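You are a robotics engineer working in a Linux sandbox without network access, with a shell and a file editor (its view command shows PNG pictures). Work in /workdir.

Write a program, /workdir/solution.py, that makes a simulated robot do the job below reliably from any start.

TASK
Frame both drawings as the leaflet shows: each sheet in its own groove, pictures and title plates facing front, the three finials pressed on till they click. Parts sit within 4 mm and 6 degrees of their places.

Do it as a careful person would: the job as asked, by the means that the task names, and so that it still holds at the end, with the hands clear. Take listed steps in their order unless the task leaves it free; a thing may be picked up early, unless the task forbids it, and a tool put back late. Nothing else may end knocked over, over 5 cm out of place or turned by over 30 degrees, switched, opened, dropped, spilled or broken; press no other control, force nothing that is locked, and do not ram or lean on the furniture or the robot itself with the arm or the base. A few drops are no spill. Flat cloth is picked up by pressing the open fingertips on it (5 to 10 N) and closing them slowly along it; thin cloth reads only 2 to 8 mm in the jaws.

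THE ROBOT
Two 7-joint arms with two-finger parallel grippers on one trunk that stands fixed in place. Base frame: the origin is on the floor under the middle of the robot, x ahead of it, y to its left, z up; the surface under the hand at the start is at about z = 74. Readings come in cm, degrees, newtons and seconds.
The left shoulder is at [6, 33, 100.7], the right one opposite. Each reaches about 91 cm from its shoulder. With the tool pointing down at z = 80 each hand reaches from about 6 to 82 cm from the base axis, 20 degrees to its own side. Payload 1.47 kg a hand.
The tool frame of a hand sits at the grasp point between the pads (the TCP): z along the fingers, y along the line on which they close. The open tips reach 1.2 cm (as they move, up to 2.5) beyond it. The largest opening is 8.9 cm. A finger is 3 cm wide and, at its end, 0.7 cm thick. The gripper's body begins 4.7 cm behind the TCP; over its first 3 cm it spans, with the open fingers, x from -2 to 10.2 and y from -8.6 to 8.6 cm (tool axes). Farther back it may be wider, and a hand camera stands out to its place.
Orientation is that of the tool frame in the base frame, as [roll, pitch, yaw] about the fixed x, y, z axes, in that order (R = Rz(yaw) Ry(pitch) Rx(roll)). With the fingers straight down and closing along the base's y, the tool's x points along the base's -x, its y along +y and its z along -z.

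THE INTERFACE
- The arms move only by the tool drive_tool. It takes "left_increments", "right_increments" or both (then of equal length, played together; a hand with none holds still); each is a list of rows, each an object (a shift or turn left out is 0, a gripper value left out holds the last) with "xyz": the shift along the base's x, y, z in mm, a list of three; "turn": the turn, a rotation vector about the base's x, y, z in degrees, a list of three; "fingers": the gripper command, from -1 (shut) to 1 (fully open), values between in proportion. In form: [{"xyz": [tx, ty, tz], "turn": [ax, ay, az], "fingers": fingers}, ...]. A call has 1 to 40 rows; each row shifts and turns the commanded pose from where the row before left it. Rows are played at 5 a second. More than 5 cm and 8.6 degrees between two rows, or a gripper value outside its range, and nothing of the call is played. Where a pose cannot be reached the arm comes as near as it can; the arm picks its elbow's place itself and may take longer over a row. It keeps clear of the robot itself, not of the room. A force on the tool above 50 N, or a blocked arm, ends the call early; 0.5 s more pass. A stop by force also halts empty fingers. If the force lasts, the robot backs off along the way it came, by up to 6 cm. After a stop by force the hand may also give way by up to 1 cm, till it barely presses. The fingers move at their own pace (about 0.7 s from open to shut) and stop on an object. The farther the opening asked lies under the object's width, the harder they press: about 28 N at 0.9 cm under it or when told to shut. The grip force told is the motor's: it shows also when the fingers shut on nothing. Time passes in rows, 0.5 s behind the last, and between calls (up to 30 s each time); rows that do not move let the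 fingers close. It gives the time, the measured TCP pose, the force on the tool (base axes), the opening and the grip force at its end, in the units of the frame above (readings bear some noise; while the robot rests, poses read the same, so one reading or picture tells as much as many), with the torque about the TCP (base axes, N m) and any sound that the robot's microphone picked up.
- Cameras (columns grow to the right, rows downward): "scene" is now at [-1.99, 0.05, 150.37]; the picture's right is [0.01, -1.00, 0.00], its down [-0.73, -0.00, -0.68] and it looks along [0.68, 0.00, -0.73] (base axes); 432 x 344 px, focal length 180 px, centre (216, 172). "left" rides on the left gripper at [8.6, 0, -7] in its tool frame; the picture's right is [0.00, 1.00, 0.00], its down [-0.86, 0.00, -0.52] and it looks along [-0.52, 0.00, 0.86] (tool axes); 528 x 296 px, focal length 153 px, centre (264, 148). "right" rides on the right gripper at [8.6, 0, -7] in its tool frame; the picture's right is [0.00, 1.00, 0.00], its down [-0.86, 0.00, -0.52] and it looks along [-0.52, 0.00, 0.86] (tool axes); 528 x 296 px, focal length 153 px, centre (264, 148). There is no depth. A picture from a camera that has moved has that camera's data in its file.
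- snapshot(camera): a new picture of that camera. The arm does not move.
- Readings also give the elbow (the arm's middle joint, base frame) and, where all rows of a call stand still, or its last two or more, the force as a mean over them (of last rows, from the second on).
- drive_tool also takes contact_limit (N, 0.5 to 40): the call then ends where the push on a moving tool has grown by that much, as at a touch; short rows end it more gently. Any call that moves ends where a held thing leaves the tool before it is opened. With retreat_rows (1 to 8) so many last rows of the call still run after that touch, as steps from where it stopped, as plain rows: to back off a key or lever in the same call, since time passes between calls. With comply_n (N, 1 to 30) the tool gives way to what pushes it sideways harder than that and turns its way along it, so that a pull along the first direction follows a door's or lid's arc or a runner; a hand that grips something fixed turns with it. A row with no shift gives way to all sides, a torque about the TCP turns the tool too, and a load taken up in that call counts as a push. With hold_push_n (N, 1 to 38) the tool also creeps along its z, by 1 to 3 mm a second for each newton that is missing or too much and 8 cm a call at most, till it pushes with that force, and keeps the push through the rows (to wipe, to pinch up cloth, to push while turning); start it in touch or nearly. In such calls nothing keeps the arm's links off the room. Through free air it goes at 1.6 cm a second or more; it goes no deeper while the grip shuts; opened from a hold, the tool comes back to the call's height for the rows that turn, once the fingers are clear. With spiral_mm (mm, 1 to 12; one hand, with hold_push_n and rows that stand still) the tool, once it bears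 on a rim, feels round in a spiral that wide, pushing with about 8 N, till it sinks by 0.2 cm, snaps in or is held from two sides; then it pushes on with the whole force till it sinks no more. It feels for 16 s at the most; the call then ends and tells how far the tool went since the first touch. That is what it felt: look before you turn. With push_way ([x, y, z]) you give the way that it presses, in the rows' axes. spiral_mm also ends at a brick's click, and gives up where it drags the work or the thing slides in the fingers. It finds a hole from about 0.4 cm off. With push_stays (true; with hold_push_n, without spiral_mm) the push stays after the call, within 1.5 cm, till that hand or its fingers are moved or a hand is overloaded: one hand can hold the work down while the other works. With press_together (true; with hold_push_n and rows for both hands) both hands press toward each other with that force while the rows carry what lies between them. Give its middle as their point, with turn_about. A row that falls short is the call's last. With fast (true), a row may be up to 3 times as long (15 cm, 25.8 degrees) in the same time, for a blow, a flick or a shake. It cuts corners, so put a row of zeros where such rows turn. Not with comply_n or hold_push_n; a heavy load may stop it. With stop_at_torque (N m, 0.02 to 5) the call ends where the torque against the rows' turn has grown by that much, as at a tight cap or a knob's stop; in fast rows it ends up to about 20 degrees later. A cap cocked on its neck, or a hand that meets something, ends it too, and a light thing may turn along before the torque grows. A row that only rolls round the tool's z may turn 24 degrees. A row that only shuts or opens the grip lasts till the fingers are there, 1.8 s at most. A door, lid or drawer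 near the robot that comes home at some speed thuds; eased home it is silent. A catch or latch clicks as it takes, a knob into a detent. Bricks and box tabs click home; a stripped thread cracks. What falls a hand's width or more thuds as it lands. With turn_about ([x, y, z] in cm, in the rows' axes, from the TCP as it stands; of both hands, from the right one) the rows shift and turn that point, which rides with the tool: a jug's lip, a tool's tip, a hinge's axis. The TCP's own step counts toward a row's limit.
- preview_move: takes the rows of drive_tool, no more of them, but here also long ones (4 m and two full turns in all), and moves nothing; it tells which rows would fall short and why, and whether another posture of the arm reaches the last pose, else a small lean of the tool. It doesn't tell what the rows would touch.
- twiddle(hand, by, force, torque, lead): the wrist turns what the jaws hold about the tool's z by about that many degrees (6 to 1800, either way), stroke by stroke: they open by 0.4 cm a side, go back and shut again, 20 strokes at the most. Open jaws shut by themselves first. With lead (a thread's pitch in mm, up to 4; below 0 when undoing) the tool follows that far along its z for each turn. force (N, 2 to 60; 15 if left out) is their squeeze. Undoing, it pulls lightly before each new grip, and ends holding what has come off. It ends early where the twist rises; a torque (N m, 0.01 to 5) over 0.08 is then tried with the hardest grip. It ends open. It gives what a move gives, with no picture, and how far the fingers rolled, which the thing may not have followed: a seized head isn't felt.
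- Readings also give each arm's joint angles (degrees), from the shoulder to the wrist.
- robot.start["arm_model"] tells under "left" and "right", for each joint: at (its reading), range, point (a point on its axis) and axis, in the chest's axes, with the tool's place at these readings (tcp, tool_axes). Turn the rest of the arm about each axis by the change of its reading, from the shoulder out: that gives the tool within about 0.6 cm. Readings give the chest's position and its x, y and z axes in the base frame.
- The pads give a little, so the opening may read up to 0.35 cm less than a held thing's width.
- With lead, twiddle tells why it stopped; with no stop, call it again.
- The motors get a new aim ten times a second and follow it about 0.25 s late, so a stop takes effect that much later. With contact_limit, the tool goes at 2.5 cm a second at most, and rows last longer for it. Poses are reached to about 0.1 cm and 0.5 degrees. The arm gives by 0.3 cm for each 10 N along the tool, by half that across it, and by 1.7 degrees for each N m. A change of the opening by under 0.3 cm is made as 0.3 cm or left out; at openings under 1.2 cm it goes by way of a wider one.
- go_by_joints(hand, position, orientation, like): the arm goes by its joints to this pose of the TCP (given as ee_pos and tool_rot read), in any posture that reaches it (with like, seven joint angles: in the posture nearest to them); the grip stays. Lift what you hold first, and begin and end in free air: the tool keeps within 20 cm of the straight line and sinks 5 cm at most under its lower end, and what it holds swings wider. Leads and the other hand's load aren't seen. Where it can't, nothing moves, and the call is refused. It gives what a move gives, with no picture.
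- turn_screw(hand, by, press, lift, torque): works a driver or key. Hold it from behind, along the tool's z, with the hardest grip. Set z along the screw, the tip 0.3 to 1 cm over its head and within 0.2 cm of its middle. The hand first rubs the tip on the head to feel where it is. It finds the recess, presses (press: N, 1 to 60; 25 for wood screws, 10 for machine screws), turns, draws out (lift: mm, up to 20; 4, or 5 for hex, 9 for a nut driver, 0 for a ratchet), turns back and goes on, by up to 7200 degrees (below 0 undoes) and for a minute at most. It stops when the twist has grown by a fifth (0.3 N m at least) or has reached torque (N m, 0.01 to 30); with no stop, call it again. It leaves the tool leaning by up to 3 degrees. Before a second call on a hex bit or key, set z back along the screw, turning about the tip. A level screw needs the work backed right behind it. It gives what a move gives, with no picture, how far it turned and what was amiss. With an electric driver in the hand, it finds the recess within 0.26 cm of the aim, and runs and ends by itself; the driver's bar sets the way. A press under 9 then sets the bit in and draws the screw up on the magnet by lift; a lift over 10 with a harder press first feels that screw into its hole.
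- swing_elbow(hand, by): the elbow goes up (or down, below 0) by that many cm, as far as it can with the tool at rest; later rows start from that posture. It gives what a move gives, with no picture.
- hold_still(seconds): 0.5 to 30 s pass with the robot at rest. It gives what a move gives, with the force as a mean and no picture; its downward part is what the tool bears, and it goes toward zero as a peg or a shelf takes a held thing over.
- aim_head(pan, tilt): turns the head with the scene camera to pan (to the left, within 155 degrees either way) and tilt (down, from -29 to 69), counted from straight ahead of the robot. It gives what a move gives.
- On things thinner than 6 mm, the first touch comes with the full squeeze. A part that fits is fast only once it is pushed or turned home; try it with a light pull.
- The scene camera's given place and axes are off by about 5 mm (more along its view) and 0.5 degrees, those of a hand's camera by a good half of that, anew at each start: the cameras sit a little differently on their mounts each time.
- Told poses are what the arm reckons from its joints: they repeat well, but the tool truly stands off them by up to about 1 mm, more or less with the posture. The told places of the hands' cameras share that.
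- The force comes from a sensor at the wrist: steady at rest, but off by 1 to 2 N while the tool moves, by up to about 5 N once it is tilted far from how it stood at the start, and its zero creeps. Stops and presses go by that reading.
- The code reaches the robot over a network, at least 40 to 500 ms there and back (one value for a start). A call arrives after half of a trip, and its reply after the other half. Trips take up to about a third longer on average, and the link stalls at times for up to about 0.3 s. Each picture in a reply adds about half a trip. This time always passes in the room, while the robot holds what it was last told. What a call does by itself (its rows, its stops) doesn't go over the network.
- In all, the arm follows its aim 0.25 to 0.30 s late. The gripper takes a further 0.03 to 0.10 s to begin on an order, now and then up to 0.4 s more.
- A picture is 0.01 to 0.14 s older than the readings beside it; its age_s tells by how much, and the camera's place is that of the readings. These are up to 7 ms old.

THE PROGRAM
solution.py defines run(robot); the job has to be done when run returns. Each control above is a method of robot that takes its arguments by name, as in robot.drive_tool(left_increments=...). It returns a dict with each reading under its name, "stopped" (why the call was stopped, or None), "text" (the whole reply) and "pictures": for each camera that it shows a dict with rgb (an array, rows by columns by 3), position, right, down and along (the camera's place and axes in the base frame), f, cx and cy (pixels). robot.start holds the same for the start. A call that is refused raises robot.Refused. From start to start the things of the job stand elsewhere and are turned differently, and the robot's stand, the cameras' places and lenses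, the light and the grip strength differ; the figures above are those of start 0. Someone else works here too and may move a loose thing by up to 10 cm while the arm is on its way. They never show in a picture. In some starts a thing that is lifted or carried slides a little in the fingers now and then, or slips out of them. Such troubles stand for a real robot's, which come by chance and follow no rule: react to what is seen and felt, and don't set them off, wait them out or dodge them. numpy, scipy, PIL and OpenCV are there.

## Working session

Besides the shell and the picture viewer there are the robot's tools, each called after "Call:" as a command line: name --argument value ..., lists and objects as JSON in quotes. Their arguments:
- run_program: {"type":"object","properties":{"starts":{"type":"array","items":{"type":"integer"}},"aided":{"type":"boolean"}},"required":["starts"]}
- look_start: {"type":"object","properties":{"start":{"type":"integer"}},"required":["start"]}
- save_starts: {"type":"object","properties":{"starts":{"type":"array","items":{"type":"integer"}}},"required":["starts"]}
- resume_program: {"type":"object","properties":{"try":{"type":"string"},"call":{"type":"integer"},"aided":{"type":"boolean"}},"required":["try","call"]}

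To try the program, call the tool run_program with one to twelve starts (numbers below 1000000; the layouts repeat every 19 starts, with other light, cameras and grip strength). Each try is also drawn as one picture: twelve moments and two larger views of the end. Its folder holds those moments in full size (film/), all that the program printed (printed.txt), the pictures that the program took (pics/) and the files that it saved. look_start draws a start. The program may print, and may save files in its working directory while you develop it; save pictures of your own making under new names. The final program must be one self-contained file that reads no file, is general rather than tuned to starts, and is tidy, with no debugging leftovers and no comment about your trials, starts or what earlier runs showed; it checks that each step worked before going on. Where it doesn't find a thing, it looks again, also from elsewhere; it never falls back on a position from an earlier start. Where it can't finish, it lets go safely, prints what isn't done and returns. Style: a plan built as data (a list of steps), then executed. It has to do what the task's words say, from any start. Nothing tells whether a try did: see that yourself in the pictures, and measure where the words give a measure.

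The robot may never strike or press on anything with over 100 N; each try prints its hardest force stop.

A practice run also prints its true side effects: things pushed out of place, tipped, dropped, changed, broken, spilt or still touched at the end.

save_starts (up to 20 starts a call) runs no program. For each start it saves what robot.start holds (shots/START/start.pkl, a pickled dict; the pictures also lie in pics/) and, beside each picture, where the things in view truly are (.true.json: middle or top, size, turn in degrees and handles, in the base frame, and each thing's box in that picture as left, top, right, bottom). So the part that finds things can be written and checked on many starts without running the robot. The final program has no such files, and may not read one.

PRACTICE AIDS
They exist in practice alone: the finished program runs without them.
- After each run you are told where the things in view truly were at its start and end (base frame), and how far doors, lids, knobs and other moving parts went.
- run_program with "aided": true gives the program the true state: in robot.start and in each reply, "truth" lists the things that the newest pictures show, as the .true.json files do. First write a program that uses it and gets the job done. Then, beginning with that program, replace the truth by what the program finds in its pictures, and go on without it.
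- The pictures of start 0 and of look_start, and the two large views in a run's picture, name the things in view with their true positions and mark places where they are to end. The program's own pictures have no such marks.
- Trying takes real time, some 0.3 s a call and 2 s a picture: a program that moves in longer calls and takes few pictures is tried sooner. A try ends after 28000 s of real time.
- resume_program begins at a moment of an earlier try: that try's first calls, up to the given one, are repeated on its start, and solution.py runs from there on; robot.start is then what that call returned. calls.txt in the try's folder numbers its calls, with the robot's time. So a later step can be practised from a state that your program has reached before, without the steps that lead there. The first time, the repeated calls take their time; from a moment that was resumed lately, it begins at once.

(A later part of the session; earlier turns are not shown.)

View /workdir/tmp/m.png

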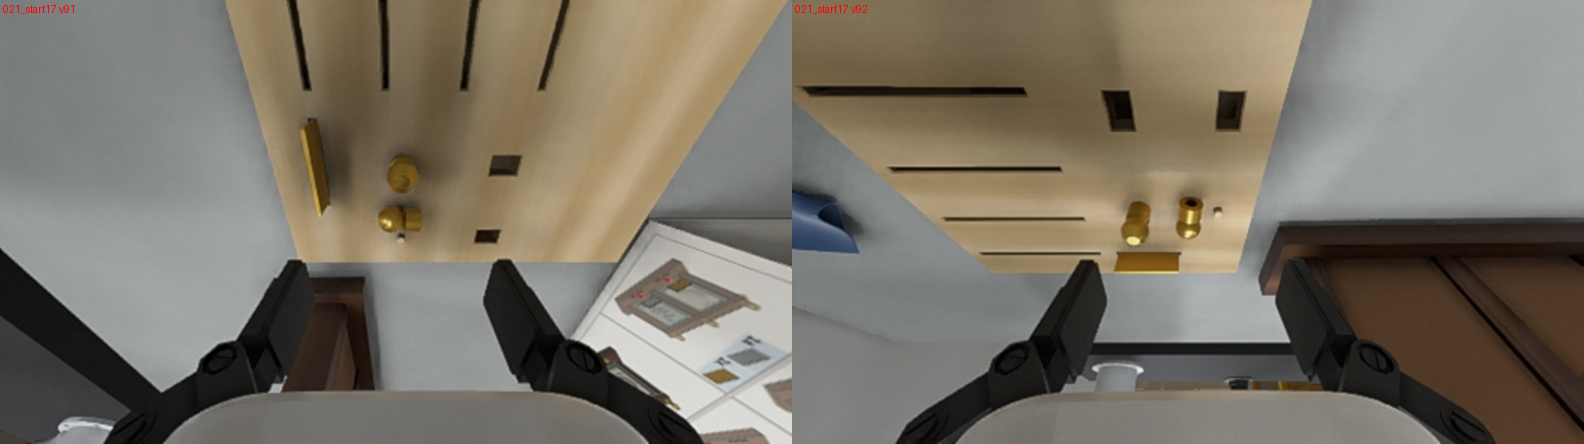

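```bash
cd /workdir; wc -l src/*.py; cat src/a_base.py src/b_arm.py
```

```text
  113 src/a_base.py
  187 src/b_arm.py
  220 src/c_shapes.py
  232 src/d_sight.py
   73 src/e_hunt.py
  112 src/f_parts.py
   66 src/g_shop.py
  180 src/h_motion.py
  250 src/i_find.py
  140 src/j_plinth.py
  275 src/k_fit.py
   74 src/z_plan.py
 1922 total
"""Builds the standing double picture frame of the leaflet.

Lengths are in cm and angles in degrees; poses are 4 x 4 matrices in the base frame.
"""
import contextlib
import functools
import itertools
from collections import namedtuple

import cv2
import numpy as np
from scipy import sparse
from scipy.sparse.csgraph import dijkstra
from scipy.spatial import ConvexHull
from scipy.spatial.transform import Rotation

# ---------------------------------------------------------------------------- poses

X, Y, Z = np.eye(3)
SAME = np.eye(4)


class Trouble(Exception):
    """Something did not go as planned; the step at hand may be tried again."""


def unit(v):
    v = np.asarray(v, float)
    return v / np.linalg.norm(v)


def pose(place=(0, 0, 0), axes=None):
    result = np.eye(4)
    result[:3, 3] = place
    if axes is not None:
        result[:3, :3] = axes
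    return result


def shift(x=0.0, y=0.0, z=0.0):
    return pose((x, y, z))


def spin(axis, degrees):
    return pose(axes=Rotation.from_rotvec(unit(axis) * degrees, degrees=True).as_matrix())


def inverse(a):
    return pose(-a[:3, :3].T @ a[:3, 3], a[:3, :3].T)


def apply(a, points):
    return np.asarray(points, float) @ a[:3, :3].T + a[:3, 3]


def moved(a, by):
    return pose(a[:3, 3] + by, a[:3, :3])


def at_height(a, z):
    return moved(a, Z * (z - a[2, 3]))


def levelled(a, z):
    """The pose that stands upright at a height, where and as turned as the given one."""
    return at_height(pose(a[:3, 3]) @ spin(Z, bearing(a[:3, 0])), z)


def twist(six):
    """The pose of a shift (three values) and a rotation vector in degrees (three more)."""
    return pose(six[:3], Rotation.from_rotvec(six[3:], degrees=True).as_matrix())


def untwist(a):
    return np.r_[a[:3, 3], Rotation.from_matrix(a[:3, :3]).as_rotvec(degrees=True)]


def between(a, b):
    """The shift and the turn, in base axes, that lead from pose a to pose b."""
    return b[:3, 3] - a[:3, 3], Rotation.from_matrix(b[:3, :3] @ a[:3, :3].T).as_rotvec(degrees=True)


def apart(a, b):
    return tuple(float(np.linalg.norm(part)) for part in between(a, b))


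def blend(a, b, share):
    way, turn = between(a, b)
    return pose(a[:3, 3] + share * way, Rotation.from_rotvec(share * turn, degrees=True).as_matrix() @ a[:3, :3])


def wrap(degrees):
    return (degrees + 180.0) % 360.0 - 180.0


def bearing(v):
    return float(np.degrees(np.arctan2(v[1], v[0])))


def heading(degrees):
    return np.array([np.cos(np.radians(degrees)), np.sin(np.radians(degrees)), 0.0])


def frame(place, z, x):
    """The pose at a place with this z axis and its x axis as near to x as can be."""
    z = unit(z)
    x = unit(x - z * np.dot(x, z))
    return pose(place, np.column_stack([x, np.cross(z, x), z]))


def pointing_down(place, camera_side, lean=0.0):
    """A tool pose with the camera toward a bearing and the fingers leaning that way too."""
    return frame(place, -Z, heading(camera_side)) @ spin(Y, lean)


# ---------------------------------------------------------------------------- arms

FULL_OPENING = 8.9
ROW_SHIFT, ROW_TURN, MOST_ROWS = 4.0, 8.0, 40
ARM_LENGTH, WRIST_BACK, WRIST_ASIDE = 63.6, 24.7, 7.6


def tip_reach(opening):
    """How far the fingertips stand beyond the TCP."""
    return float(np.interp(opening, [0, 1, 2, 3, 4, 6, 7.5, 8.9], [2.45, 2.52, 2.54, 2.5, 2.42, 2.13, 1.76, 1.24]))


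class Chain:
    """The joints of one arm, to tell beforehand what it reaches."""

    def __init__(self, start, side):
        model = start["arm_model"][side]
        chest = pose(start["chest position"], np.array(start["chest axes"]).T)
        self.rest = np.array(model["at"])
        self.low, self.high = (np.array(model["range"], float) + (2, -2)).T
        self.low[3] = 35.0
        self.points = apply(chest, model["point"])
        self.axes = np.array([unit(chest[:3, :3] @ axis) for axis in model["axis"]])
        axes = Rotation.from_matrix(np.array(model["tool_axes"]).T).as_matrix()
        self.tool = chest @ pose(model["tcp"], axes)

    def forward(self, joints):
        """The tool's pose, and a point and the direction of each joint's axis."""
        turns = Rotation.from_rotvec(self.axes * (joints - self.rest)[:, None], degrees=True).as_matrix()
        link, points, axes = np.eye(4), [], []
        for point, axis, turn in zip(self.points, self.axes, turns):
            points.append(apply(link, point))
            axes.append(link[:3, :3] @ axis)
            link = link @ pose(point - turn @ point, turn)
        return link @ self.tool, np.array(points), np.array(axes)

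    def solve(self, goal, joints):
        """Joint angles near the given ones that reach the goal well inside their ranges, or None."""
        joints = np.array(joints, float)
        for _ in range(40):
            tool, points, axes = self.forward(joints)
            way, turn = between(tool, goal)
            if np.linalg.norm(way) < 0.05 and np.linalg.norm(turn) < 0.2:
                return joints
            slope = np.vstack([np.radians(np.cross(axes, tool[:3, 3] - points)).T, 0.3 * axes.T])
            for _ in range(2):
                step = slope.T @ np.linalg.solve(slope @ slope.T + 2e-4 * np.eye(6), np.r_[way, 0.3 * turn])
                slope[:, ((joints <= self.low) & (step < 0)) | ((joints >= self.high) & (step > 0))] = 0
            joints = np.clip(joints + step * min(1.0, 25.0 / max(np.abs(step).max(), 1.0)), self.low, self.high)
        return None

    def follow(self, path, joints, leap=40):
        """The joint angles at the end of a path, or None where the arm does not go along it smoothly."""
        most_roll = max(75, abs(joints[2]) + 10)
        for goal in path:
            before, joints = joints, self.solve(goal, joints)
            if joints is None or np.abs(joints - before).max() > leap or abs(joints[2]) > most_roll:
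                return None
        return joints

    def within_reach(self, goal):
        """The goal, with the tool leaning outward as far as the arm needs that."""
        for _ in range(20):
            arm = apply(goal, -WRIST_BACK * Z) - self.points[0]
            along = arm @ goal[:3, 2]
            if np.hypot(along, np.sqrt(arm @ arm - along ** 2) - WRIST_ASIDE) < ARM_LENGTH:
                break
            goal = pose(goal[:3, 3], (spin(np.cross(arm, Z), 1.5) @ goal)[:3, :3])
        return goal


def strain(joints):
    """How awkward a posture is."""
    _, _, roll, elbow, twirl, wrist, last = np.abs(joints)
    excess = np.array([roll - 30, elbow - 138, 50 - elbow, (twirl - 50) / 2, 30 - joints[5], wrist - 135, (last - 150) / 3])
    return 0.4 * excess.clip(0).sum()


def lean(tool):
    return float(np.degrees(np.arccos(np.clip(-tool[2, 2], -1, 1))))


def stations(start, *goals, pace=ROW_SHIFT, sweep=ROW_TURN):
    """Poses a row apart on straight lines through the goals."""
    path = []
    for goal in goals:
        way, turn = apart(start, goal)
        count = max(1, int(np.ceil(way / pace - 1e-3)), int(np.ceil(turn / sweep - 1e-3)))
        path += [blend(start, goal, (i + 1) / count) for i in range(count)]
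        start = goal
    return path


class Hand:
    """One arm with its gripper. It keeps count of the pose that it was last told."""

    def __init__(self, link, side):
        self.link, self.side = link, side
        self.sign = 1 if side == "left" else -1
        self.chain = Chain(link.robot.start, side)
        self.aim = self.pose
        self.park = pointing_down((34, 42 * self.sign, 110), 90 * self.sign)
        self.rest = self.chain.solve(self.park, (-18, -35, 0, 126, 0, 89, 72))

    def reading(self, name):
        return np.array(self.link.last[f"{self.side}_{name}"], float)

    @property
    def pose(self):
        return pose(self.reading("ee_pos"), Rotation.from_euler("xyz", self.reading("tool_rot"), degrees=True).as_matrix())

    @property
    def opening(self):
        return float(self.reading("opening"))

    @property
    def joints(self):
        return self.reading("joint angles")

    @property
    def force(self):
        return self.reading("contact_force")

    def drive(self, rows, **options):
        reply = self.link.call("drive_tool", **{f"{self.side}_increments": rows}, **options)
        if reply["stopped"] and "left the tool" in reply["stopped"]:
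            self.aim = self.pose
            raise Slipped(f"the {self.side} hand lost what it held")
        return reply["stopped"]

    def move(self, *goals, pace=ROW_SHIFT, opening=None, rest=0, **options):
        """Goes through the goals on straight lines; tells whether something stopped it."""
        path = [self.aim] + stations(self.aim, *goals, pace=pace, sweep=min(5 * pace, ROW_TURN))
        path += [path[-1]] * rest
        for first in range(0, len(path) - 1, MOST_ROWS):
            part = path[first:first + MOST_ROWS + 1]
            rows = [{"xyz": (10 * way).tolist(), "turn": turn.tolist()} for way, turn in map(between, part, part[1:])]
            if opening is not None:
                rows[0]["fingers"] = 2 * opening / FULL_OPENING - 1
            if self.drive(rows, **options):
                fine = [blend(a, b, share) for a, b in zip(part, part[1:]) for share in np.linspace(0, 1, 21)]
                self.aim = min(fine, key=lambda p: np.dot(apart(p, self.pose), (1.0, 0.05)))
                return True
            self.aim = part[-1]
        return False

    def corrected(self, goal):
        """The pose to tell the hand so that it comes to the goal, given by how much it misses its aim now."""
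        return goal @ inverse(self.pose) @ self.aim

    def nudge(self, by, **options):
        return self.move(moved(self.aim, by), **options)

    def fingers(self, opening):
        self.drive([{"fingers": 2 * opening / FULL_OPENING - 1}])

    def swing_home(self):
        """Goes to the park by the joints, which sets the arm's posture anew."""
        self.link.call("go_by_joints", hand=self.side, position=self.park[:3, 3].tolist(), like=self.rest.tolist(),
                       orientation=Rotation.from_matrix(self.park[:3, :3]).as_euler("xyz", degrees=True).tolist())
        self.aim = self.park


class Slipped(Trouble):
    """The thing in the hand is gone."""


class Link:
    """The robot with its last readings and the sounds heard since they were last asked for."""

    def __init__(self, robot):
        self.robot, self.last, self.sounds = robot, robot.start, []

    def call(self, name, **arguments):
        try:
            self.last = getattr(self.robot, name)(**arguments)
        except self.robot.Refused as refusal:
            raise Trouble(f"{name} was refused: {refusal}") from refusal
        if self.last.get("heard"):
            self.sounds.append(str(self.last["heard"]))
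        return self.last

    def heard(self, sound):
        sounds, self.sounds = self.sounds, []
        return any(sound in one for one in sounds)
```

```bash
cd /workdir; cat src/c_shapes.py src/f_parts.py src/g_shop.py
```

```text
# ---------------------------------------------------------------------------- shapes

Placed = namedtuple("Placed", "shape pose")


class Solid:
    """A convex lump. Each edge is a row of its two ends and the normals of its two faces."""

    def __init__(self, corners):
        self.corners = np.array(corners, float)
        hull = ConvexHull(self.corners)
        normals = hull.equations[:, :3]
        self.planes = np.unique(hull.equations.round(5), axis=0)
        self.low, self.high = self.corners.min(axis=0), self.corners.max(axis=0)
        self.edges = np.array([[*self.corners[np.delete(hull.simplices[face], k)], normals[face], normals[other]]
                               for face, others in enumerate(hull.neighbors) for k, other in enumerate(others)
                               if face < other and normals[face] @ normals[other] < 0.9999])

    def distance(self, points):
        """Roughly how far points lie outside; below zero inside."""
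        return (points @ self.planes[:, :3].T + self.planes[:, 3]).max(axis=-1)

    def hides(self, eye, points):
        """Which points lie behind or inside it, seen from the eye."""
        at_eye = self.planes[:, :3] @ eye + self.planes[:, 3] + 0.02
        at_point = points @ self.planes[:, :3].T + self.planes[:, 3] + 0.02
        with np.errstate(divide="ignore", invalid="ignore"):
            crossing = at_eye / (at_eye - at_point)
        enters = np.where(at_point < at_eye, crossing, 0.0).max(axis=1)
        leaves = np.where(at_point > at_eye, crossing, 1.0).min(axis=1)
        return (enters < leaves) & ~((at_eye > 0) & (at_point > 0)).any(axis=1)


def corners(xs, ys, zs):
    return np.array(list(itertools.product(xs, ys, zs)), float)


def box(width, depth, bottom, top, x=0.0, y=0.0):
    return Solid(corners((x - width / 2, x + width / 2), (y - depth / 2, y + depth / 2), (bottom, top)))


def circle(x, y, z, radius, count=12):
    return np.array([(x, y, z) + radius * heading(360 * i / count) for i in range(count)])


def oblong(x, y, z, width, depth):
    return np.array([(x + i * width / 2, y + j * depth / 2, z) for i, j in ((-1, -1), (1, -1), (1, 1), (-1, 1))])


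def turned(*rings):
    """A round solid about z, from rings given as (height, radius)."""
    return Solid(np.vstack([circle(0, 0, z, radius, 16) for z, radius in rings]))


class Shape:
    """Solids, each with the name of its colour, and the rims of the holes in their top faces."""

    def __init__(self, *pieces, holes=()):
        self.colours, self.solids = zip(*pieces)
        rims = [[a, b, Z, Z] for hole in holes for a, b in zip(hole, np.roll(hole, 1, axis=0))]
        self.edges = np.vstack([solid.edges for solid in self.solids] + [np.reshape(rims, (-1, 4, 3))])
        self.corners = np.vstack([solid.corners for solid in self.solids])
        self.low, self.high = self.corners.min(axis=0), self.corners.max(axis=0)
        self.middle = (self.low + self.high) / 2
        self.radius = np.linalg.norm(self.high - self.low) / 2

    def distance(self, points):
        return np.min([solid.distance(points) for solid in self.solids], axis=0)

    def bulk(self):
        """For tests of clearance: sixteen corners of each solid, and the directions of all faces."""
        lumps = [solid if len(solid.corners) <= 16 else Solid(corners(*zip(solid.low, solid.high))) for solid in self.solids]
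        normals = np.vstack([solid.planes[:, :3] for solid in lumps])
        normals = np.unique((normals * np.sign(normals @ (1, 0.01, 0.1))[:, None]).round(3), axis=0)
        return np.array([np.resize(solid.corners, (16, 3)) for solid in lumps]), normals

    def filling(self):
        """Points spread through the solids that have the shape's main colour."""
        points = np.random.default_rng(0).uniform(self.low, self.high, (600, 3))
        main = [solid.distance(points) for colour, solid in zip(self.colours, self.solids) if colour == self.colours[0]]
        return points[np.min(main, axis=0) < 0][:80]


TABLE = 74.0
POST_PITCH, POST_LINE, POST_HEIGHT, PIN_HEIGHT = 12.2, 1.4, 13.6, 2.1
SHEET_WIDTH, SHEET_HEIGHT, SHEET_THICKNESS, GROOVE_PITCH = 10.8, 13.5, 0.3, 0.62
PLATE_LINE, RAIL_THICKNESS = -3.1, 1.2

# Each shape has its origin where it bears on what carries it; its front is its -y side.
PLINTH = Shape(("walnut", box(29.0, 9.2, -2.25, 0)),
               holes=[oblong(i * POST_PITCH, POST_LINE, 0, 1.3, 1.9) for i in (-1, 0, 1)]
               + [oblong(i * POST_PITCH / 2, PLATE_LINE, 0, 5.8, 0.45) for i in (-1, 1)])
POST = Shape(("walnut", box(2.2, 3.0, 0, POST_HEIGHT)), ("walnut", box(1.2, 1.8, -1.5, 0)),
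             ("beech", turned((POST_HEIGHT, 0.4), (POST_HEIGHT + PIN_HEIGHT, 0.4))))
RAIL = Shape(("walnut", box(27.2, 3.2, 0, RAIL_THICKNESS)),
             holes=[circle(i * POST_PITCH, 0, RAIL_THICKNESS, 0.5) for i in (-1, 0, 1)])
FINIAL = Shape(("gold", turned((0, 0.84), (1.15, 0.84))),
               ("gold", turned((1.36, 0.55), (1.69, 0.84), (2.14, 0.95), (2.59, 0.84), (3.0, 0.4))))


def sheet(colour):
    return Shape((colour, box(SHEET_WIDTH, SHEET_THICKNESS, 0, SHEET_HEIGHT)))


def window_mount(border=1.5):
    inner = SHEET_WIDTH - 2 * border
    sides = [box(border, SHEET_THICKNESS, 0, SHEET_HEIGHT, x=i * (SHEET_WIDTH - border) / 2) for i in (-1, 1)]
    bars = [box(inner, SHEET_THICKNESS, z, z + border) for z in (0, SHEET_HEIGHT - border)]
    return Shape(*[("green", solid) for solid in sides + bars])


def title_plate(colour):
    return Shape((colour, box(5.6, 0.3, -1.0, 1.8)))


SHEET_SLOTS = {"drawing": -10.5, "mount": -6.0, "pane": -1.5, "backing": 3.0}


def rack(sign):
    slots = [oblong(x, 6 * sign, 0, 0.4, 11.0) for x in SHEET_SLOTS.values()]
    return Shape(("beech", box(27.7, 24.9, -1.65, 0)), holes=slots)


@functools.cache
def gripper(opening):
    """The fingers, their links, the body and the camera, in the tool's frame."""
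    half, tip = opening / 2, tip_reach(opening)
    solids = []
    for side in (-1, 1):
        solids += [Solid(corners((-1.5, 1.5), (side * half, side * (half + 0.7)), (tip - 3.7, tip))),
                   Solid(corners((-1.5, 1.5), (side * half, side * (half + 1.35)), (tip - 3.7, tip - 1.3))),
                   Solid(np.vstack([corners((-1.5, 1.5), (side * half, side * (half + 2.0)), (tip - 3.5,)),
                                    corners((-1.5, 1.5), (side * 0.3, side * (half / 2 + 5.9)), (-4.7, -6.0))]))]
    solids += [Solid(np.vstack([corners((-2.3, 2.3), (-4.5, 4.5), (-4.7,)), corners((-3.3, 3.3), (-5.2, 5.2), (-7, -14))])),
               box(2.5, 3.8, -14, -8.5, x=-4.25), box(3.0, 3.0, -10, -6.4, x=9.6), box(8.0, 3.0, -12, -9, x=6)]
    return Shape(*[("black", solid) for solid in solids])


@functools.cache
def limb(length):
    return Shape(("white", turned((-4, 6.0), (length + 4, 6.0))))


def limbs(chain, joints):
    """The upper arm, the forearm and the wrist as placed shapes."""
    tool, points, _ = chain.forward(joints)
    ends = [points[0], points[3], points[4], apply(tool, -19 * Z)]
    return [Placed(limb(round(np.linalg.norm(b - a))), frame(a, b - a, X + Y + Z / 7)) for a, b in zip(ends, ends[1:])]


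def screened(eye, points, things):
    """Which points lie behind these placed shapes, seen from the eye."""
    rays = points - eye
    rays /= np.linalg.norm(rays, axis=1, keepdims=True)
    result = np.zeros(len(points), bool)
    for shape, at in things:
        to_middle = apply(at, shape.middle) - eye
        near = np.flatnonzero(to_middle @ to_middle - (rays @ to_middle) ** 2 < shape.radius ** 2)
        if len(near):
            back = inverse(at)
            local_eye, local = apply(back, eye), apply(back, points[near])
            for colour, solid in zip(shape.colours, shape.solids):
                if colour != "glass" and solid.distance(local_eye) > 0:
                    result[near] |= solid.hides(local_eye, local)
    return result


class Obstacles:
    """Placed shapes, each solid taken as the box around it."""

    def __init__(self, things):
        self.frames = np.array([at @ pose((s.low + s.high) / 2) for shape, at in things for s in shape.solids])
        self.halves = np.array([(s.high - s.low) / 2 for shape, _ in things for s in shape.solids])

    def gap(self, shape, at, most=4.0):
        """How far a shape at this pose keeps from all of them; below zero where it overlaps one."""
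        local = inverse(at) @ self.frames
        outside = np.abs(np.einsum("mji,mj->mi", local[:, :3, :3], shape.middle - local[:, :3, 3])) - self.halves
        near = np.linalg.norm(outside.clip(0), axis=1) < shape.radius + most
        if not near.any():
            return most
        lumps, normals = shape.bulk
        sides, middles = local[near, :3, :3].transpose(0, 2, 1), local[near, :3, 3]
        crossed = np.cross(sides[:, :, None], np.eye(3)).reshape(-1, 9, 3) + 1e-6
        axes = np.concatenate([sides, crossed, np.broadcast_to(normals, (len(sides),) + normals.shape)], axis=1)
        axes = axes / np.linalg.norm(axes, axis=2, keepdims=True)
        extent = (np.abs(axes @ sides.transpose(0, 2, 1)) * self.halves[near, None]).sum(axis=2)
        spans = (lumps @ axes.reshape(-1, 3).T - np.einsum("maj,mj->ma", axes, middles).ravel())
        apartness = np.maximum(spans.min(axis=1), -spans.max(axis=1)).reshape(-1, *extent.shape) - extent
        return min(most, float(apartness.max(axis=2).min()))


class Body:
    """A thing of the job. Its place is kept relative to what carries it: another body, a hand or nothing."""

    def __init__(self, name, shape, place=None, carrier=None):
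        self.name, self.shape, self.place, self.carrier = name, shape, place, carrier

    @property
    def known(self):
        return self.place is not None and getattr(self.carrier, "known", True)

    @property
    def pose(self):
        return self.place if self.carrier is None else self.carrier.pose @ self.place

    @property
    def middle(self):
        return apply(self.pose, self.shape.middle)

    @property
    def placed(self):
        return Placed(self.shape, self.pose)

    def put(self, at, carrier=None):
        self.place, self.carrier = at if carrier is None else inverse(carrier.pose) @ at, carrier


# ---------------------------------------------------------------------------- the parts of the frame

Hold = namedtuple("Hold", "tool width opening cost")

# alike: turns of the shape that change nothing
# rests: the ways in which it can stand or lie; stops: the ways in which it may be put down to be taken anew
# mouth: its height over its seat as it first enters; inside: the height under which it is safely in
# play: how far it may be off in x and y as it enters; wobble: how far it may lean in its rack
Kind = namedtuple("Kind", "name shape alike rests stops holds mouth inside play wobble", defaults=[0.4])


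def holds(points, closings, angles, bites):
    """All ways to take a shape, as tool poses in its frame, each with what speaks against it.

    A point is (place, cost), a closing (axis, width, opening, cost) and a bite (how far the tips
    go past the point, how far the point lies off the middle of the pads, cost).
    """
    result = []
    for (point, a), (axis, width, opening, b), angle, (past, off, c), side in itertools.product(
            points, closings, angles, bites, (1, -1)):
        way = apply(spin(axis, angle), -Z)
        tool = frame(point, way, np.cross(side * axis, way)) @ shift(-off, 0, past - tip_reach(width))
        result.append(Hold(tool, width, opening, a + b + c))
    return sorted(result, key=lambda hold: hold.cost)


def both_ways(*values):
    return sorted({sign * value for value in values for sign in (1, -1)})


def all_round(*rests):
    return [spin(Z, yaw) @ rest for rest in rests for yaw in range(0, 360, 45)]


HALF_TURN = spin(Z, 180)
CORNER_BITES = [(0.75, off, 4) for off in both_ways(0.75)] + [(0.55, off, 7) for off in both_ways(0.95)]
POST_HOLDS = holds([(z * Z, cost) for z, cost in ((11.2, 0), (9.5, 4), (6.8, 8), (4.0, 12), (1.5, 16), (0.6, 20))],
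                   [(Y, 3.0, 5.2, 0), (X, 2.2, 4.4, 6), (Y, 3.0, 3.9, 8), (X, 2.2, 3.1, 14)],
                   both_ways(0, 30, 45, 60, 90, 120), [(2.0, 0, 0), (0.8, 0, 3)] + CORNER_BITES)
POST_RESTS = [SAME, spin(X, 90), spin(Y, 90)]
SHEET_HOLDS = holds([(12.0 * Z, 0)], [(Y, SHEET_THICKNESS, 2.2, 0)], both_ways(0, 15), [(1.5, 0, 0)])
PLATE_HOLDS = holds([(0.9 * Z, 0)], [(X, 5.6, 7.0, 0), (X, 5.6, 6.4, 8)], both_ways(0, 16, 22, 30, 40),
                    [(past, off, cost) for past, cost in ((0.55, 0), (0.4, 3)) for off in both_ways(0, 0.5)])
FINIAL_HOLDS = holds([(2.14 * Z, 0)], [(Y, 1.9, 3.7, 0), (Y, 1.9, 2.8, 8)], both_ways(0, 30, 45, 60, 90),
                     [(1.7, 0, 0), (0.7, 0, 3)] + CORNER_BITES)
RAIL_HOLDS = holds([((x, 0, 0.6), abs(x) * 3) for x in both_ways(0, 4)], [(Y, 3.2, 5.2, 0), (Y, 3.2, 4.2, 8)],
                   both_ways(0, 20), [(1.15, 0, 0), (0.35, 0, 12)])


def post_kind(name, alike):
    return Kind(name, POST, alike, POST_RESTS, all_round(spin(Y, 90), spin(Y, -90), spin(X, 90)), POST_HOLDS, 1.5, 0.7, (0.15, 0.15))


def sheet_kind(name, shape, alike):
    return Kind(name, shape, alike, [spin(X, 90)], [], SHEET_HOLDS, POST_HEIGHT, 9.0, (0.2, 0.14))


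def plate_kind(colour):
    return Kind("plate", title_plate(colour), [SAME], [spin(X, 90)], [], PLATE_HOLDS, 1.0, 0.65, (0.13, 0.11), 3.0)


END_POST, MIDDLE_POST = post_kind("end post", [SAME]), post_kind("middle post", [SAME, HALF_TURN])
BACKING, PANE = sheet_kind("backing", sheet("board"), [SAME]), sheet_kind("pane", sheet("glass"), [SAME])
POT, LEAF = sheet_kind("drawing", sheet("cream"), [SAME]), sheet_kind("drawing", sheet("blue"), [SAME])
MOUNT = sheet_kind("mount", window_mount(), [SAME])
TOP_RAIL = Kind("rail", RAIL, [SAME, HALF_TURN], [SAME, spin(X, 90)], all_round(SAME)[:4], RAIL_HOLDS,
                PIN_HEIGHT, 1.3, (0.12, 0.12))
KNOB = Kind("finial", FINIAL, [spin(Z, a) for a in range(0, 360, 15)], [SAME, spin(Y, 85)],
            [SAME] + all_round(spin(Y, 85)), FINIAL_HOLDS, PIN_HEIGHT - RAIL_THICKNESS, 0.55, (0.12, 0.12))
SIGNS = {"left": 1, "right": -1}


class Part(Body):
    """A part with its home in the rack of one side and its seat on the plinth."""

    def __init__(self, name, kind, side, home, seat):
        super().__init__(name, kind.shape)
        self.kind, self.side, self.home, self.seat = kind, side, home, seat
        self.last_seen, self.gripped, self.doubt, self.carry = None, None, None, None
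        self.shunned, self.folds = [], np.empty((0, 3))

    @property
    def held(self):
        return isinstance(self.carrier, Hand)

    def lose(self):
        self.last_seen, self.place, self.carrier = self.pose, None, None


def parts():
    """The kit, by name. In the racks all parts face the robot; the plinth's -x end is its left end."""
    kit = []

    def add(name, kind, side, home, seat, turn=0):
        home = shift(home[0], SIGNS[side] * home[1], home[2]) @ spin(Z, turn - 90)
        kit.append(Part(name, kind, side, home, pose(seat) @ spin(Z, turn)))

    top = POST_HEIGHT + RAIL_THICKNESS
    for side, sign in SIGNS.items():
        add(f"{side} post", END_POST, side, (2, -4, 0), (-sign * POST_PITCH, POST_LINE, 0), 90 - 90 * sign)
        add(f"{side} finial", KNOB, side, (-5, -4, 0), (-sign * POST_PITCH, POST_LINE, top))
        add(f"{side} title plate", plate_kind("gold" if sign > 0 else "silver"), side, (-10.5, -4, 0.2),
            (-sign * POST_PITCH / 2, PLATE_LINE, 0))
        for groove, kind in enumerate((BACKING, POT if sign > 0 else LEAF, MOUNT, PANE)):
            add(f"{side} {kind.name}", kind, side, (SHEET_SLOTS[kind.name], 6, -1.4),
                (-sign * POST_PITCH / 2, POST_LINE + (1.5 - groove) * GROOVE_PITCH, 0))
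    add("middle post", MIDDLE_POST, "left", (2, -9.8, 0), (0, POST_LINE, 0))
    add("middle finial", KNOB, "left", (-5, -9.8, 0), (0, POST_LINE, top))
    kit.append(Part("rail", TOP_RAIL, "right", shift(0, 9.9, 0.8), shift(0, POST_LINE, POST_HEIGHT)))
    return {part.name: part for part in kit}


# ---------------------------------------------------------------------------- the workplace

RACK_TOP, PLINTH_TOP = TABLE + 1.8, TABLE + 2.4
TABLE_FRONT, TABLE_BACK, TABLE_SIDE = 23.0, 85.0, 64.0
FURNITURE = [Placed(Shape(("table", box(200, 200, -10, 0))), shift(TABLE_FRONT + 100, 0, TABLE)),
             Placed(Shape(("leaflet", box(20, 200, 0, 34))), shift(TABLE_BACK + 10, 0, TABLE))]


class Shop:
    """The robot and all that is known of the things around it."""

    def __init__(self, robot):
        self.link = Link(robot)
        self.hands = {side: Hand(self.link, side) for side in SIGNS}
        self.cameras = {name: Camera(name) for name in ("scene", *SIGNS)}
        self.plinth = Body("plinth", PLINTH)
        self.racks = {side: Body(f"{side} rack", rack(sign)) for side, sign in SIGNS.items()}
        self.parts = parts()
        self.doubted = set()

    def things(self, *but):
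        bodies = [self.plinth, *self.racks.values(), *self.parts.values()]
        return [body.placed for body in bodies if body.known and body not in but]

    def carried_by(self, body):
        return [part for part in self.parts.values() if part.carrier is body]

    def other_hand(self, hand):
        return next(other for other in self.hands.values() if other is not hand)

    def obstacles(self, hand, *but):
        """What a hand has to keep clear of. The other hand is parked while it moves."""
        other = self.other_hand(hand)
        return Obstacles(self.things(*but) + FURNITURE + [Placed(gripper(FULL_OPENING), other.park)] + limbs(other.chain, other.rest))

    def hands_for(self, place):
        """Both hands, the one on the side of the place first."""
        middle = np.mean([body.pose[1, 3] for body in self.racks.values() if body.known] or 0)
        return sorted(self.hands.values(), key=lambda hand: hand.sign * (middle - place[1]))

    def look(self, name):
        picture = self.link.robot.snapshot(camera=name)["pictures"][name]
        screens = [Placed(gripper(round(hand.opening, 1)), hand.pose) for hand in self.hands.values()]
        screens += [arm for hand in self.hands.values() if hand.side != name for arm in limbs(hand.chain, hand.joints)]
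        view = View(self.cameras[name], picture, screens)
        if view.camera.white is None:
            view.balance()
        return view

    def ground(self, spots):
        """The spots, each at the height of the table or of the rack or plinth that stands there."""
        spots = np.array(spots, float)
        spots[:, 2] = TABLE
        for body in (self.plinth, *self.racks.values()):
            if body.known:
                spots[body.shape.distance(apply(inverse(body.pose), spots + Z)) < 0, 2] = body.pose[2, 3]
        return spots

    def spots(self, pitch, about=None, within=None):
        """A grid over the table, or over the part of it near a place."""
        spots = corners(np.arange(TABLE_FRONT, TABLE_BACK, pitch), np.arange(-TABLE_SIDE, TABLE_SIDE, pitch), [TABLE])
        if about is not None:
            spots = spots[np.linalg.norm(spots[:, :2] - about[:2], axis=1) < within]
        return self.ground(spots)
```

```bash
cd /workdir; cat src/h_motion.py src/z_plan.py
```

```text
# ---------------------------------------------------------------------------- getting about

CEILING, ROOM, SLIDE = 116.0, 1.8, 2.4
HAND_CAMERA = pose((8.6, 0, -7)) @ spin(Y, -31) @ spin(Z, 90)


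def crossings(start, goal):
    """Lists of poses that lead to the goal: turning the short way, and with a whole turn more either way."""
    yield [goal]
    for whole in sorted((-360, 360), key=lambda turn: turn * between(start, goal)[1][2]):
        shares = np.linspace(0, 1, 7)[1:]
        yield [pose(at[:3, 3], (spin(Z, whole * share) @ at)[:3, :3]) for share in shares for at in [blend(start, goal, share)]]


def routes(shop, hand, goal, opening):
    """Paths that rise, cross clear of everything and come down to the goal, each with the joints at its end."""
    load = shop.carried_by(hand)
    obstacles = shop.obstacles(hand, *load)
    fingers = gripper(round(max(opening, hand.opening), 1))

    def clear(tool):
        return obstacles.gap(fingers, tool) > ROOM and all(
            obstacles.gap(part.shape, moved(tool @ part.place, -sag * Z)) > 0.5 * ROOM for part in load for sag in (0, SLIDE))

    start, reach = hand.aim, hand.chain.within_reach
    for leap, which in itertools.product((40, 90), range(3)):
        for height in np.arange(min(start[2, 3], goal[2, 3]), CEILING, 2.0):
            top, end = (at_height(at, max(at[2, 3], height)) for at in (start, goal))
            across = [reach(at) for at in [top] + stations(top, *list(crossings(top, end))[which])]
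            if all(map(clear, across[::-1])):
                path = [reach(at) for at in stations(start, top)] + across[1:]
                path += [reach(at) for at in stations(end, goal)[:-1]] + [goal]
                joints = hand.chain.follow(path, hand.joints, leap)
                if joints is not None:
                    yield path, joints
                    break


def best_route(shop, hand, goal, opening=None, onward=()):
    """The first route that ends in a posture from which the way leads on through other poses, or None."""
    for path, joints in routes(shop, hand, goal, opening or 0.0):
        if hand.chain.follow(map(hand.chain.within_reach, stations(goal, *onward)), joints) is not None:
            return path
    return None


def travel(shop, hand, goal, opening=None, onward=()):
    """Goes to a pose in free air, by way of the park where the arm's posture does not lead there."""
    park(shop, shop.other_hand(hand))
    path = best_route(shop, hand, goal, opening, onward)
    if path is None:
        park(shop, hand)
        path = best_route(shop, hand, goal, opening, onward) or best_route(shop, hand, goal, opening)
    if path is None:
        raise Trouble(f"the {hand.side} hand finds no way to {np.round(goal[:3, 3])}")
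    if hand.move(*path, opening=opening, rest=1):
        raise Trouble(f"the {hand.side} hand was stopped on its way")
    way, turn = apart(hand.pose, goal)
    if way > 0.6 or turn > 2.5:
        hand.aim = hand.pose
        raise Trouble(f"the {hand.side} hand fell short of {np.round(goal[:3, 3])}")


def above(shop, hand, tool, opening):
    """The lowest pose over a tool pose at which the gripper has room all round."""
    obstacles = shop.obstacles(hand, *shop.carried_by(hand))
    rise = next((z for z in np.arange(3.0, 20.0) if obstacles.gap(gripper(opening), moved(tool, z * Z)) > ROOM + 0.2), 20.0)
    return hand.chain.within_reach(moved(tool, rise * Z))


def park(shop, hand):
    """Takes a hand out of the way and sets its posture right again."""
    if apart(hand.aim, hand.park)[0] > 1:
        top = at_height(hand.aim, hand.park[2, 3])
        plain = [*map(hand.chain.within_reach, stations(hand.aim, top)), pose(hand.park[:3, 3], top[:3, :3])]
        if hand.move(*(best_route(shop, hand, hand.park) or plain)) or hand.pose[2, 3] < hand.park[2, 3] - 5:
            raise Trouble(f"the {hand.side} hand does not get out of the way")
    if np.abs(hand.joints - hand.rest).max() > 20 or apart(hand.pose, hand.aim)[0] > 1:
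        hand.swing_home()


def postures(hand, tool, obstacles):
    """The joint angles in which an arm comes to a pose from its park, turning one way round or the other."""
    for way in itertools.islice(crossings(hand.park, moved(tool, 10 * Z)), 2):
        path = [*map(hand.chain.within_reach, stations(hand.park, *way, pace=12, sweep=24)), tool]
        joints = hand.chain.follow(path, hand.rest, leap=70)
        if joints is not None and (lean(tool) < 25 or min(obstacles.gap(*arm) for arm in limbs(hand.chain, joints)[1:]) > 0):
            yield joints


def discomfort(hand, tool, obstacles):
    """What speaks against the posture that a pose needs; None where the arm does not get there."""
    efforts = []
    for joints in postures(hand, tool, obstacles):
        efforts.append(strain(joints))
        if abs(joints[6]) < 150:
            break
    return min(efforts, default=None)


def viewpoint(shop, hand, body, used, distance):
    """A tool pose from which the hand's camera sees a body well, and otherwise than from the used ones."""
    obstacles, others = shop.obstacles(hand), shop.things(body)
    points, choices = apply(body.pose, body.shape.filling), []
    for side, tilt, farther in itertools.product(range(0, 360, 30), (25, 0, -15), (0, 4, 9, 15)):
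        tool = pointing_down((0, 0, 0), side, tilt)
        eye = tool @ HAND_CAMERA
        tool = moved(tool, body.middle - eye[:3, 3] - (distance + farther) * eye[:3, 2])
        if obstacles.gap(gripper(FULL_OPENING), tool) > ROOM + 0.2:
            eye = tool @ HAND_CAMERA
            again = max([eye[:3, 2] @ (at @ HAND_CAMERA)[:3, 2] for at in used], default=0.0)
            cost = 40 * screened(eye[:3, 3], points, others).mean() + 0.8 * farther + 50 * max(again - 0.6, 0)
            choices.append((cost + 0.02 * apart(hand.aim, tool)[1], tool))
    best = (np.inf, None)
    for cost, tool in sorted(choices, key=lambda choice: choice[0]):
        if cost > best[0]:
            break
        effort = discomfort(hand, tool, obstacles)
        if effort is not None and cost + effort < best[0]:
            best = (cost + effort, tool)
    return best[1]


Grasp = namedtuple("Grasp", "cost tool floor")
Carry = namedtuple("Carry", "cost hand hold take leave stop", defaults=[None])
RISES = (0.0, 1.5, 3.0, 5.0, 8.0, 12.0)
MOST_LEAN = 62


class Stance:
    """A part at one pose, and how well a hand can hold it there. It may be let go `slack` above that pose."""

    def __init__(self, shop, hand, part, at, slack=0.0):
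        self.hand, self.part, self.at, self.grasps = hand, part, at, {}
        self.obstacles, self.itself = shop.obstacles(hand, part), Obstacles([Placed(part.shape, at)])
        self.floors = np.linspace(0, slack, 12 if slack else 1)

    def tools(self, hold):
        return [tool for turn in self.part.kind.alike for tool in [self.at @ turn @ hold.tool] if lean(tool) < MOST_LEAN]

    def gap(self, hold, tool):
        return min(self.obstacles.gap(gripper(opening), tool) for opening in (hold.opening, hold.width))

    def objections(self, hold, tool):
        """The cost of leaning, of turning the hand, of a grip that has failed and of cloth between the fingers."""
        failed = sum(hand is self.hand and np.dot(apart(tool, bad), (1, 0.1)) < 1.2 for hand, bad in self.part.shunned)
        pinched = np.abs(apply(inverse(tool), self.part.folds) - 0.7 * Z) < (1.7, hold.opening / 2 + 0.4, 2.1)
        return 0.25 * lean(tool) + 0.03 * apart(tool, self.hand.aim)[1] + 15 * failed + 8 * np.sqrt(pinched.all(axis=1).sum())

    def grasp(self, hold):
        """The best turn of a hold, with its cost and how near to its pose the tool can come."""
        if id(hold) in self.grasps:
            return self.grasps[id(hold)]
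        best = Grasp(np.inf, None, None)
        for cost, tool in sorted(((self.objections(hold, tool), tool) for tool in self.tools(hold)), key=lambda pair: pair[0]):
            if cost > best.cost or min(self.itself.gap(gripper(hold.opening), moved(tool, z * Z)) for z in RISES) < 0.05:
                continue
            floor = next((z for z in self.floors if self.gap(hold, moved(tool, z * Z)) > 0.12), None)
            if floor is None:
                continue
            gap = min(self.gap(hold, moved(tool, (floor + z) * Z)) for z in RISES[1:])
            effort = discomfort(self.hand, moved(tool, floor * Z), self.obstacles) if gap > 0.12 else None
            if effort is not None:
                best = min(best, Grasp(cost + effort + 20 * max(0.6 - gap, 0), tool, floor), key=lambda grasp: grasp.cost)
        return self.grasps.setdefault(id(hold), best)


def plan_carry(start, target, limit=np.inf):
    """The best way, cheaper than the limit, to carry a part from one stance to another; or None."""
    best = None
    for hold in start.part.kind.holds:
        if hold.cost >= limit:
            break
        if target.tools(hold) and hold.cost + start.grasp(hold).cost < limit:
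            cost = hold.cost + start.grasp(hold).cost + target.grasp(hold).cost
            if cost < limit:
                best, limit = Carry(cost, start.hand, hold, start.grasp(hold).tool, target.grasp(hold).tool), cost
    return best


# ---------------------------------------------------------------------------- the plan

Step = namedtuple("Step", "words action arguments")
TRIES = 5


def clear_hands(shop):
    for hand in shop.hands.values():
        park(shop, hand)


def make_plan():
    """The leaflet's steps in their order."""
    def fit(name):
        return Step(f"fit the {name}", fit_part, (name,))

    steps = [Step("find the kit", survey, ()), Step("set the plinth ready", bring_plinth, ())]
    steps += [fit(f"{place} post") for place in ("left", "right", "middle")]
    steps += [fit(f"{side} {layer}") for layer in ("backing", "drawing", "mount", "pane") for side in SIGNS]
    steps += [fit("rail")]
    for place in ("right", "middle", "left"):
        steps += [fit(f"{place} finial"), Step(f"press the {place} finial home", press_finial, (f"{place} finial",))]
    steps += [fit(f"{side} title plate") for side in SIGNS]
    return steps + [Step("take the hands clear", clear_hands, ())]


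def regain(shop):
    """After trouble: takes the hands out of the way and looks for what has been moved."""
    for hand in shop.hands.values():
        hand.aim = hand.pose
        for part in shop.carried_by(hand):
            if hand.opening < 0.12:
                part.lose()
    clear_hands(shop)
    if shop.doubted:
        find_stands(shop, shop.doubted)
        shop.doubted.clear()


def give_up(shop):
    """Puts down what a hand still holds and takes the hands clear."""
    with contextlib.suppress(Trouble):
        for part in [part for part in shop.parts.values() if part.held]:
            place = free_place(shop, part, part.carrier, levelled_off(part.pose))
            if place is not None:
                set_down(shop, part.carrier, part, place)
        clear_hands(shop)


def attempt(shop, step):
    """Does one step, trying again after trouble; tells whether it is done."""
    for _ in range(TRIES):
        try:
            step.action(shop, *step.arguments)
            return True
        except Trouble as trouble:
            print(f"{step.words}: {trouble}")
        try:
            regain(shop)
        except Trouble as trouble:
            print(f"{step.words}: {trouble}")
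    return False


def run(robot):
    shop, steps = Shop(robot), make_plan()
    for index, step in enumerate(steps):
        if not attempt(shop, step):
            give_up(shop)
            print("Not done: " + "; ".join(left.words for left in steps[index:]))
            return
    print("The frame is built.")
```

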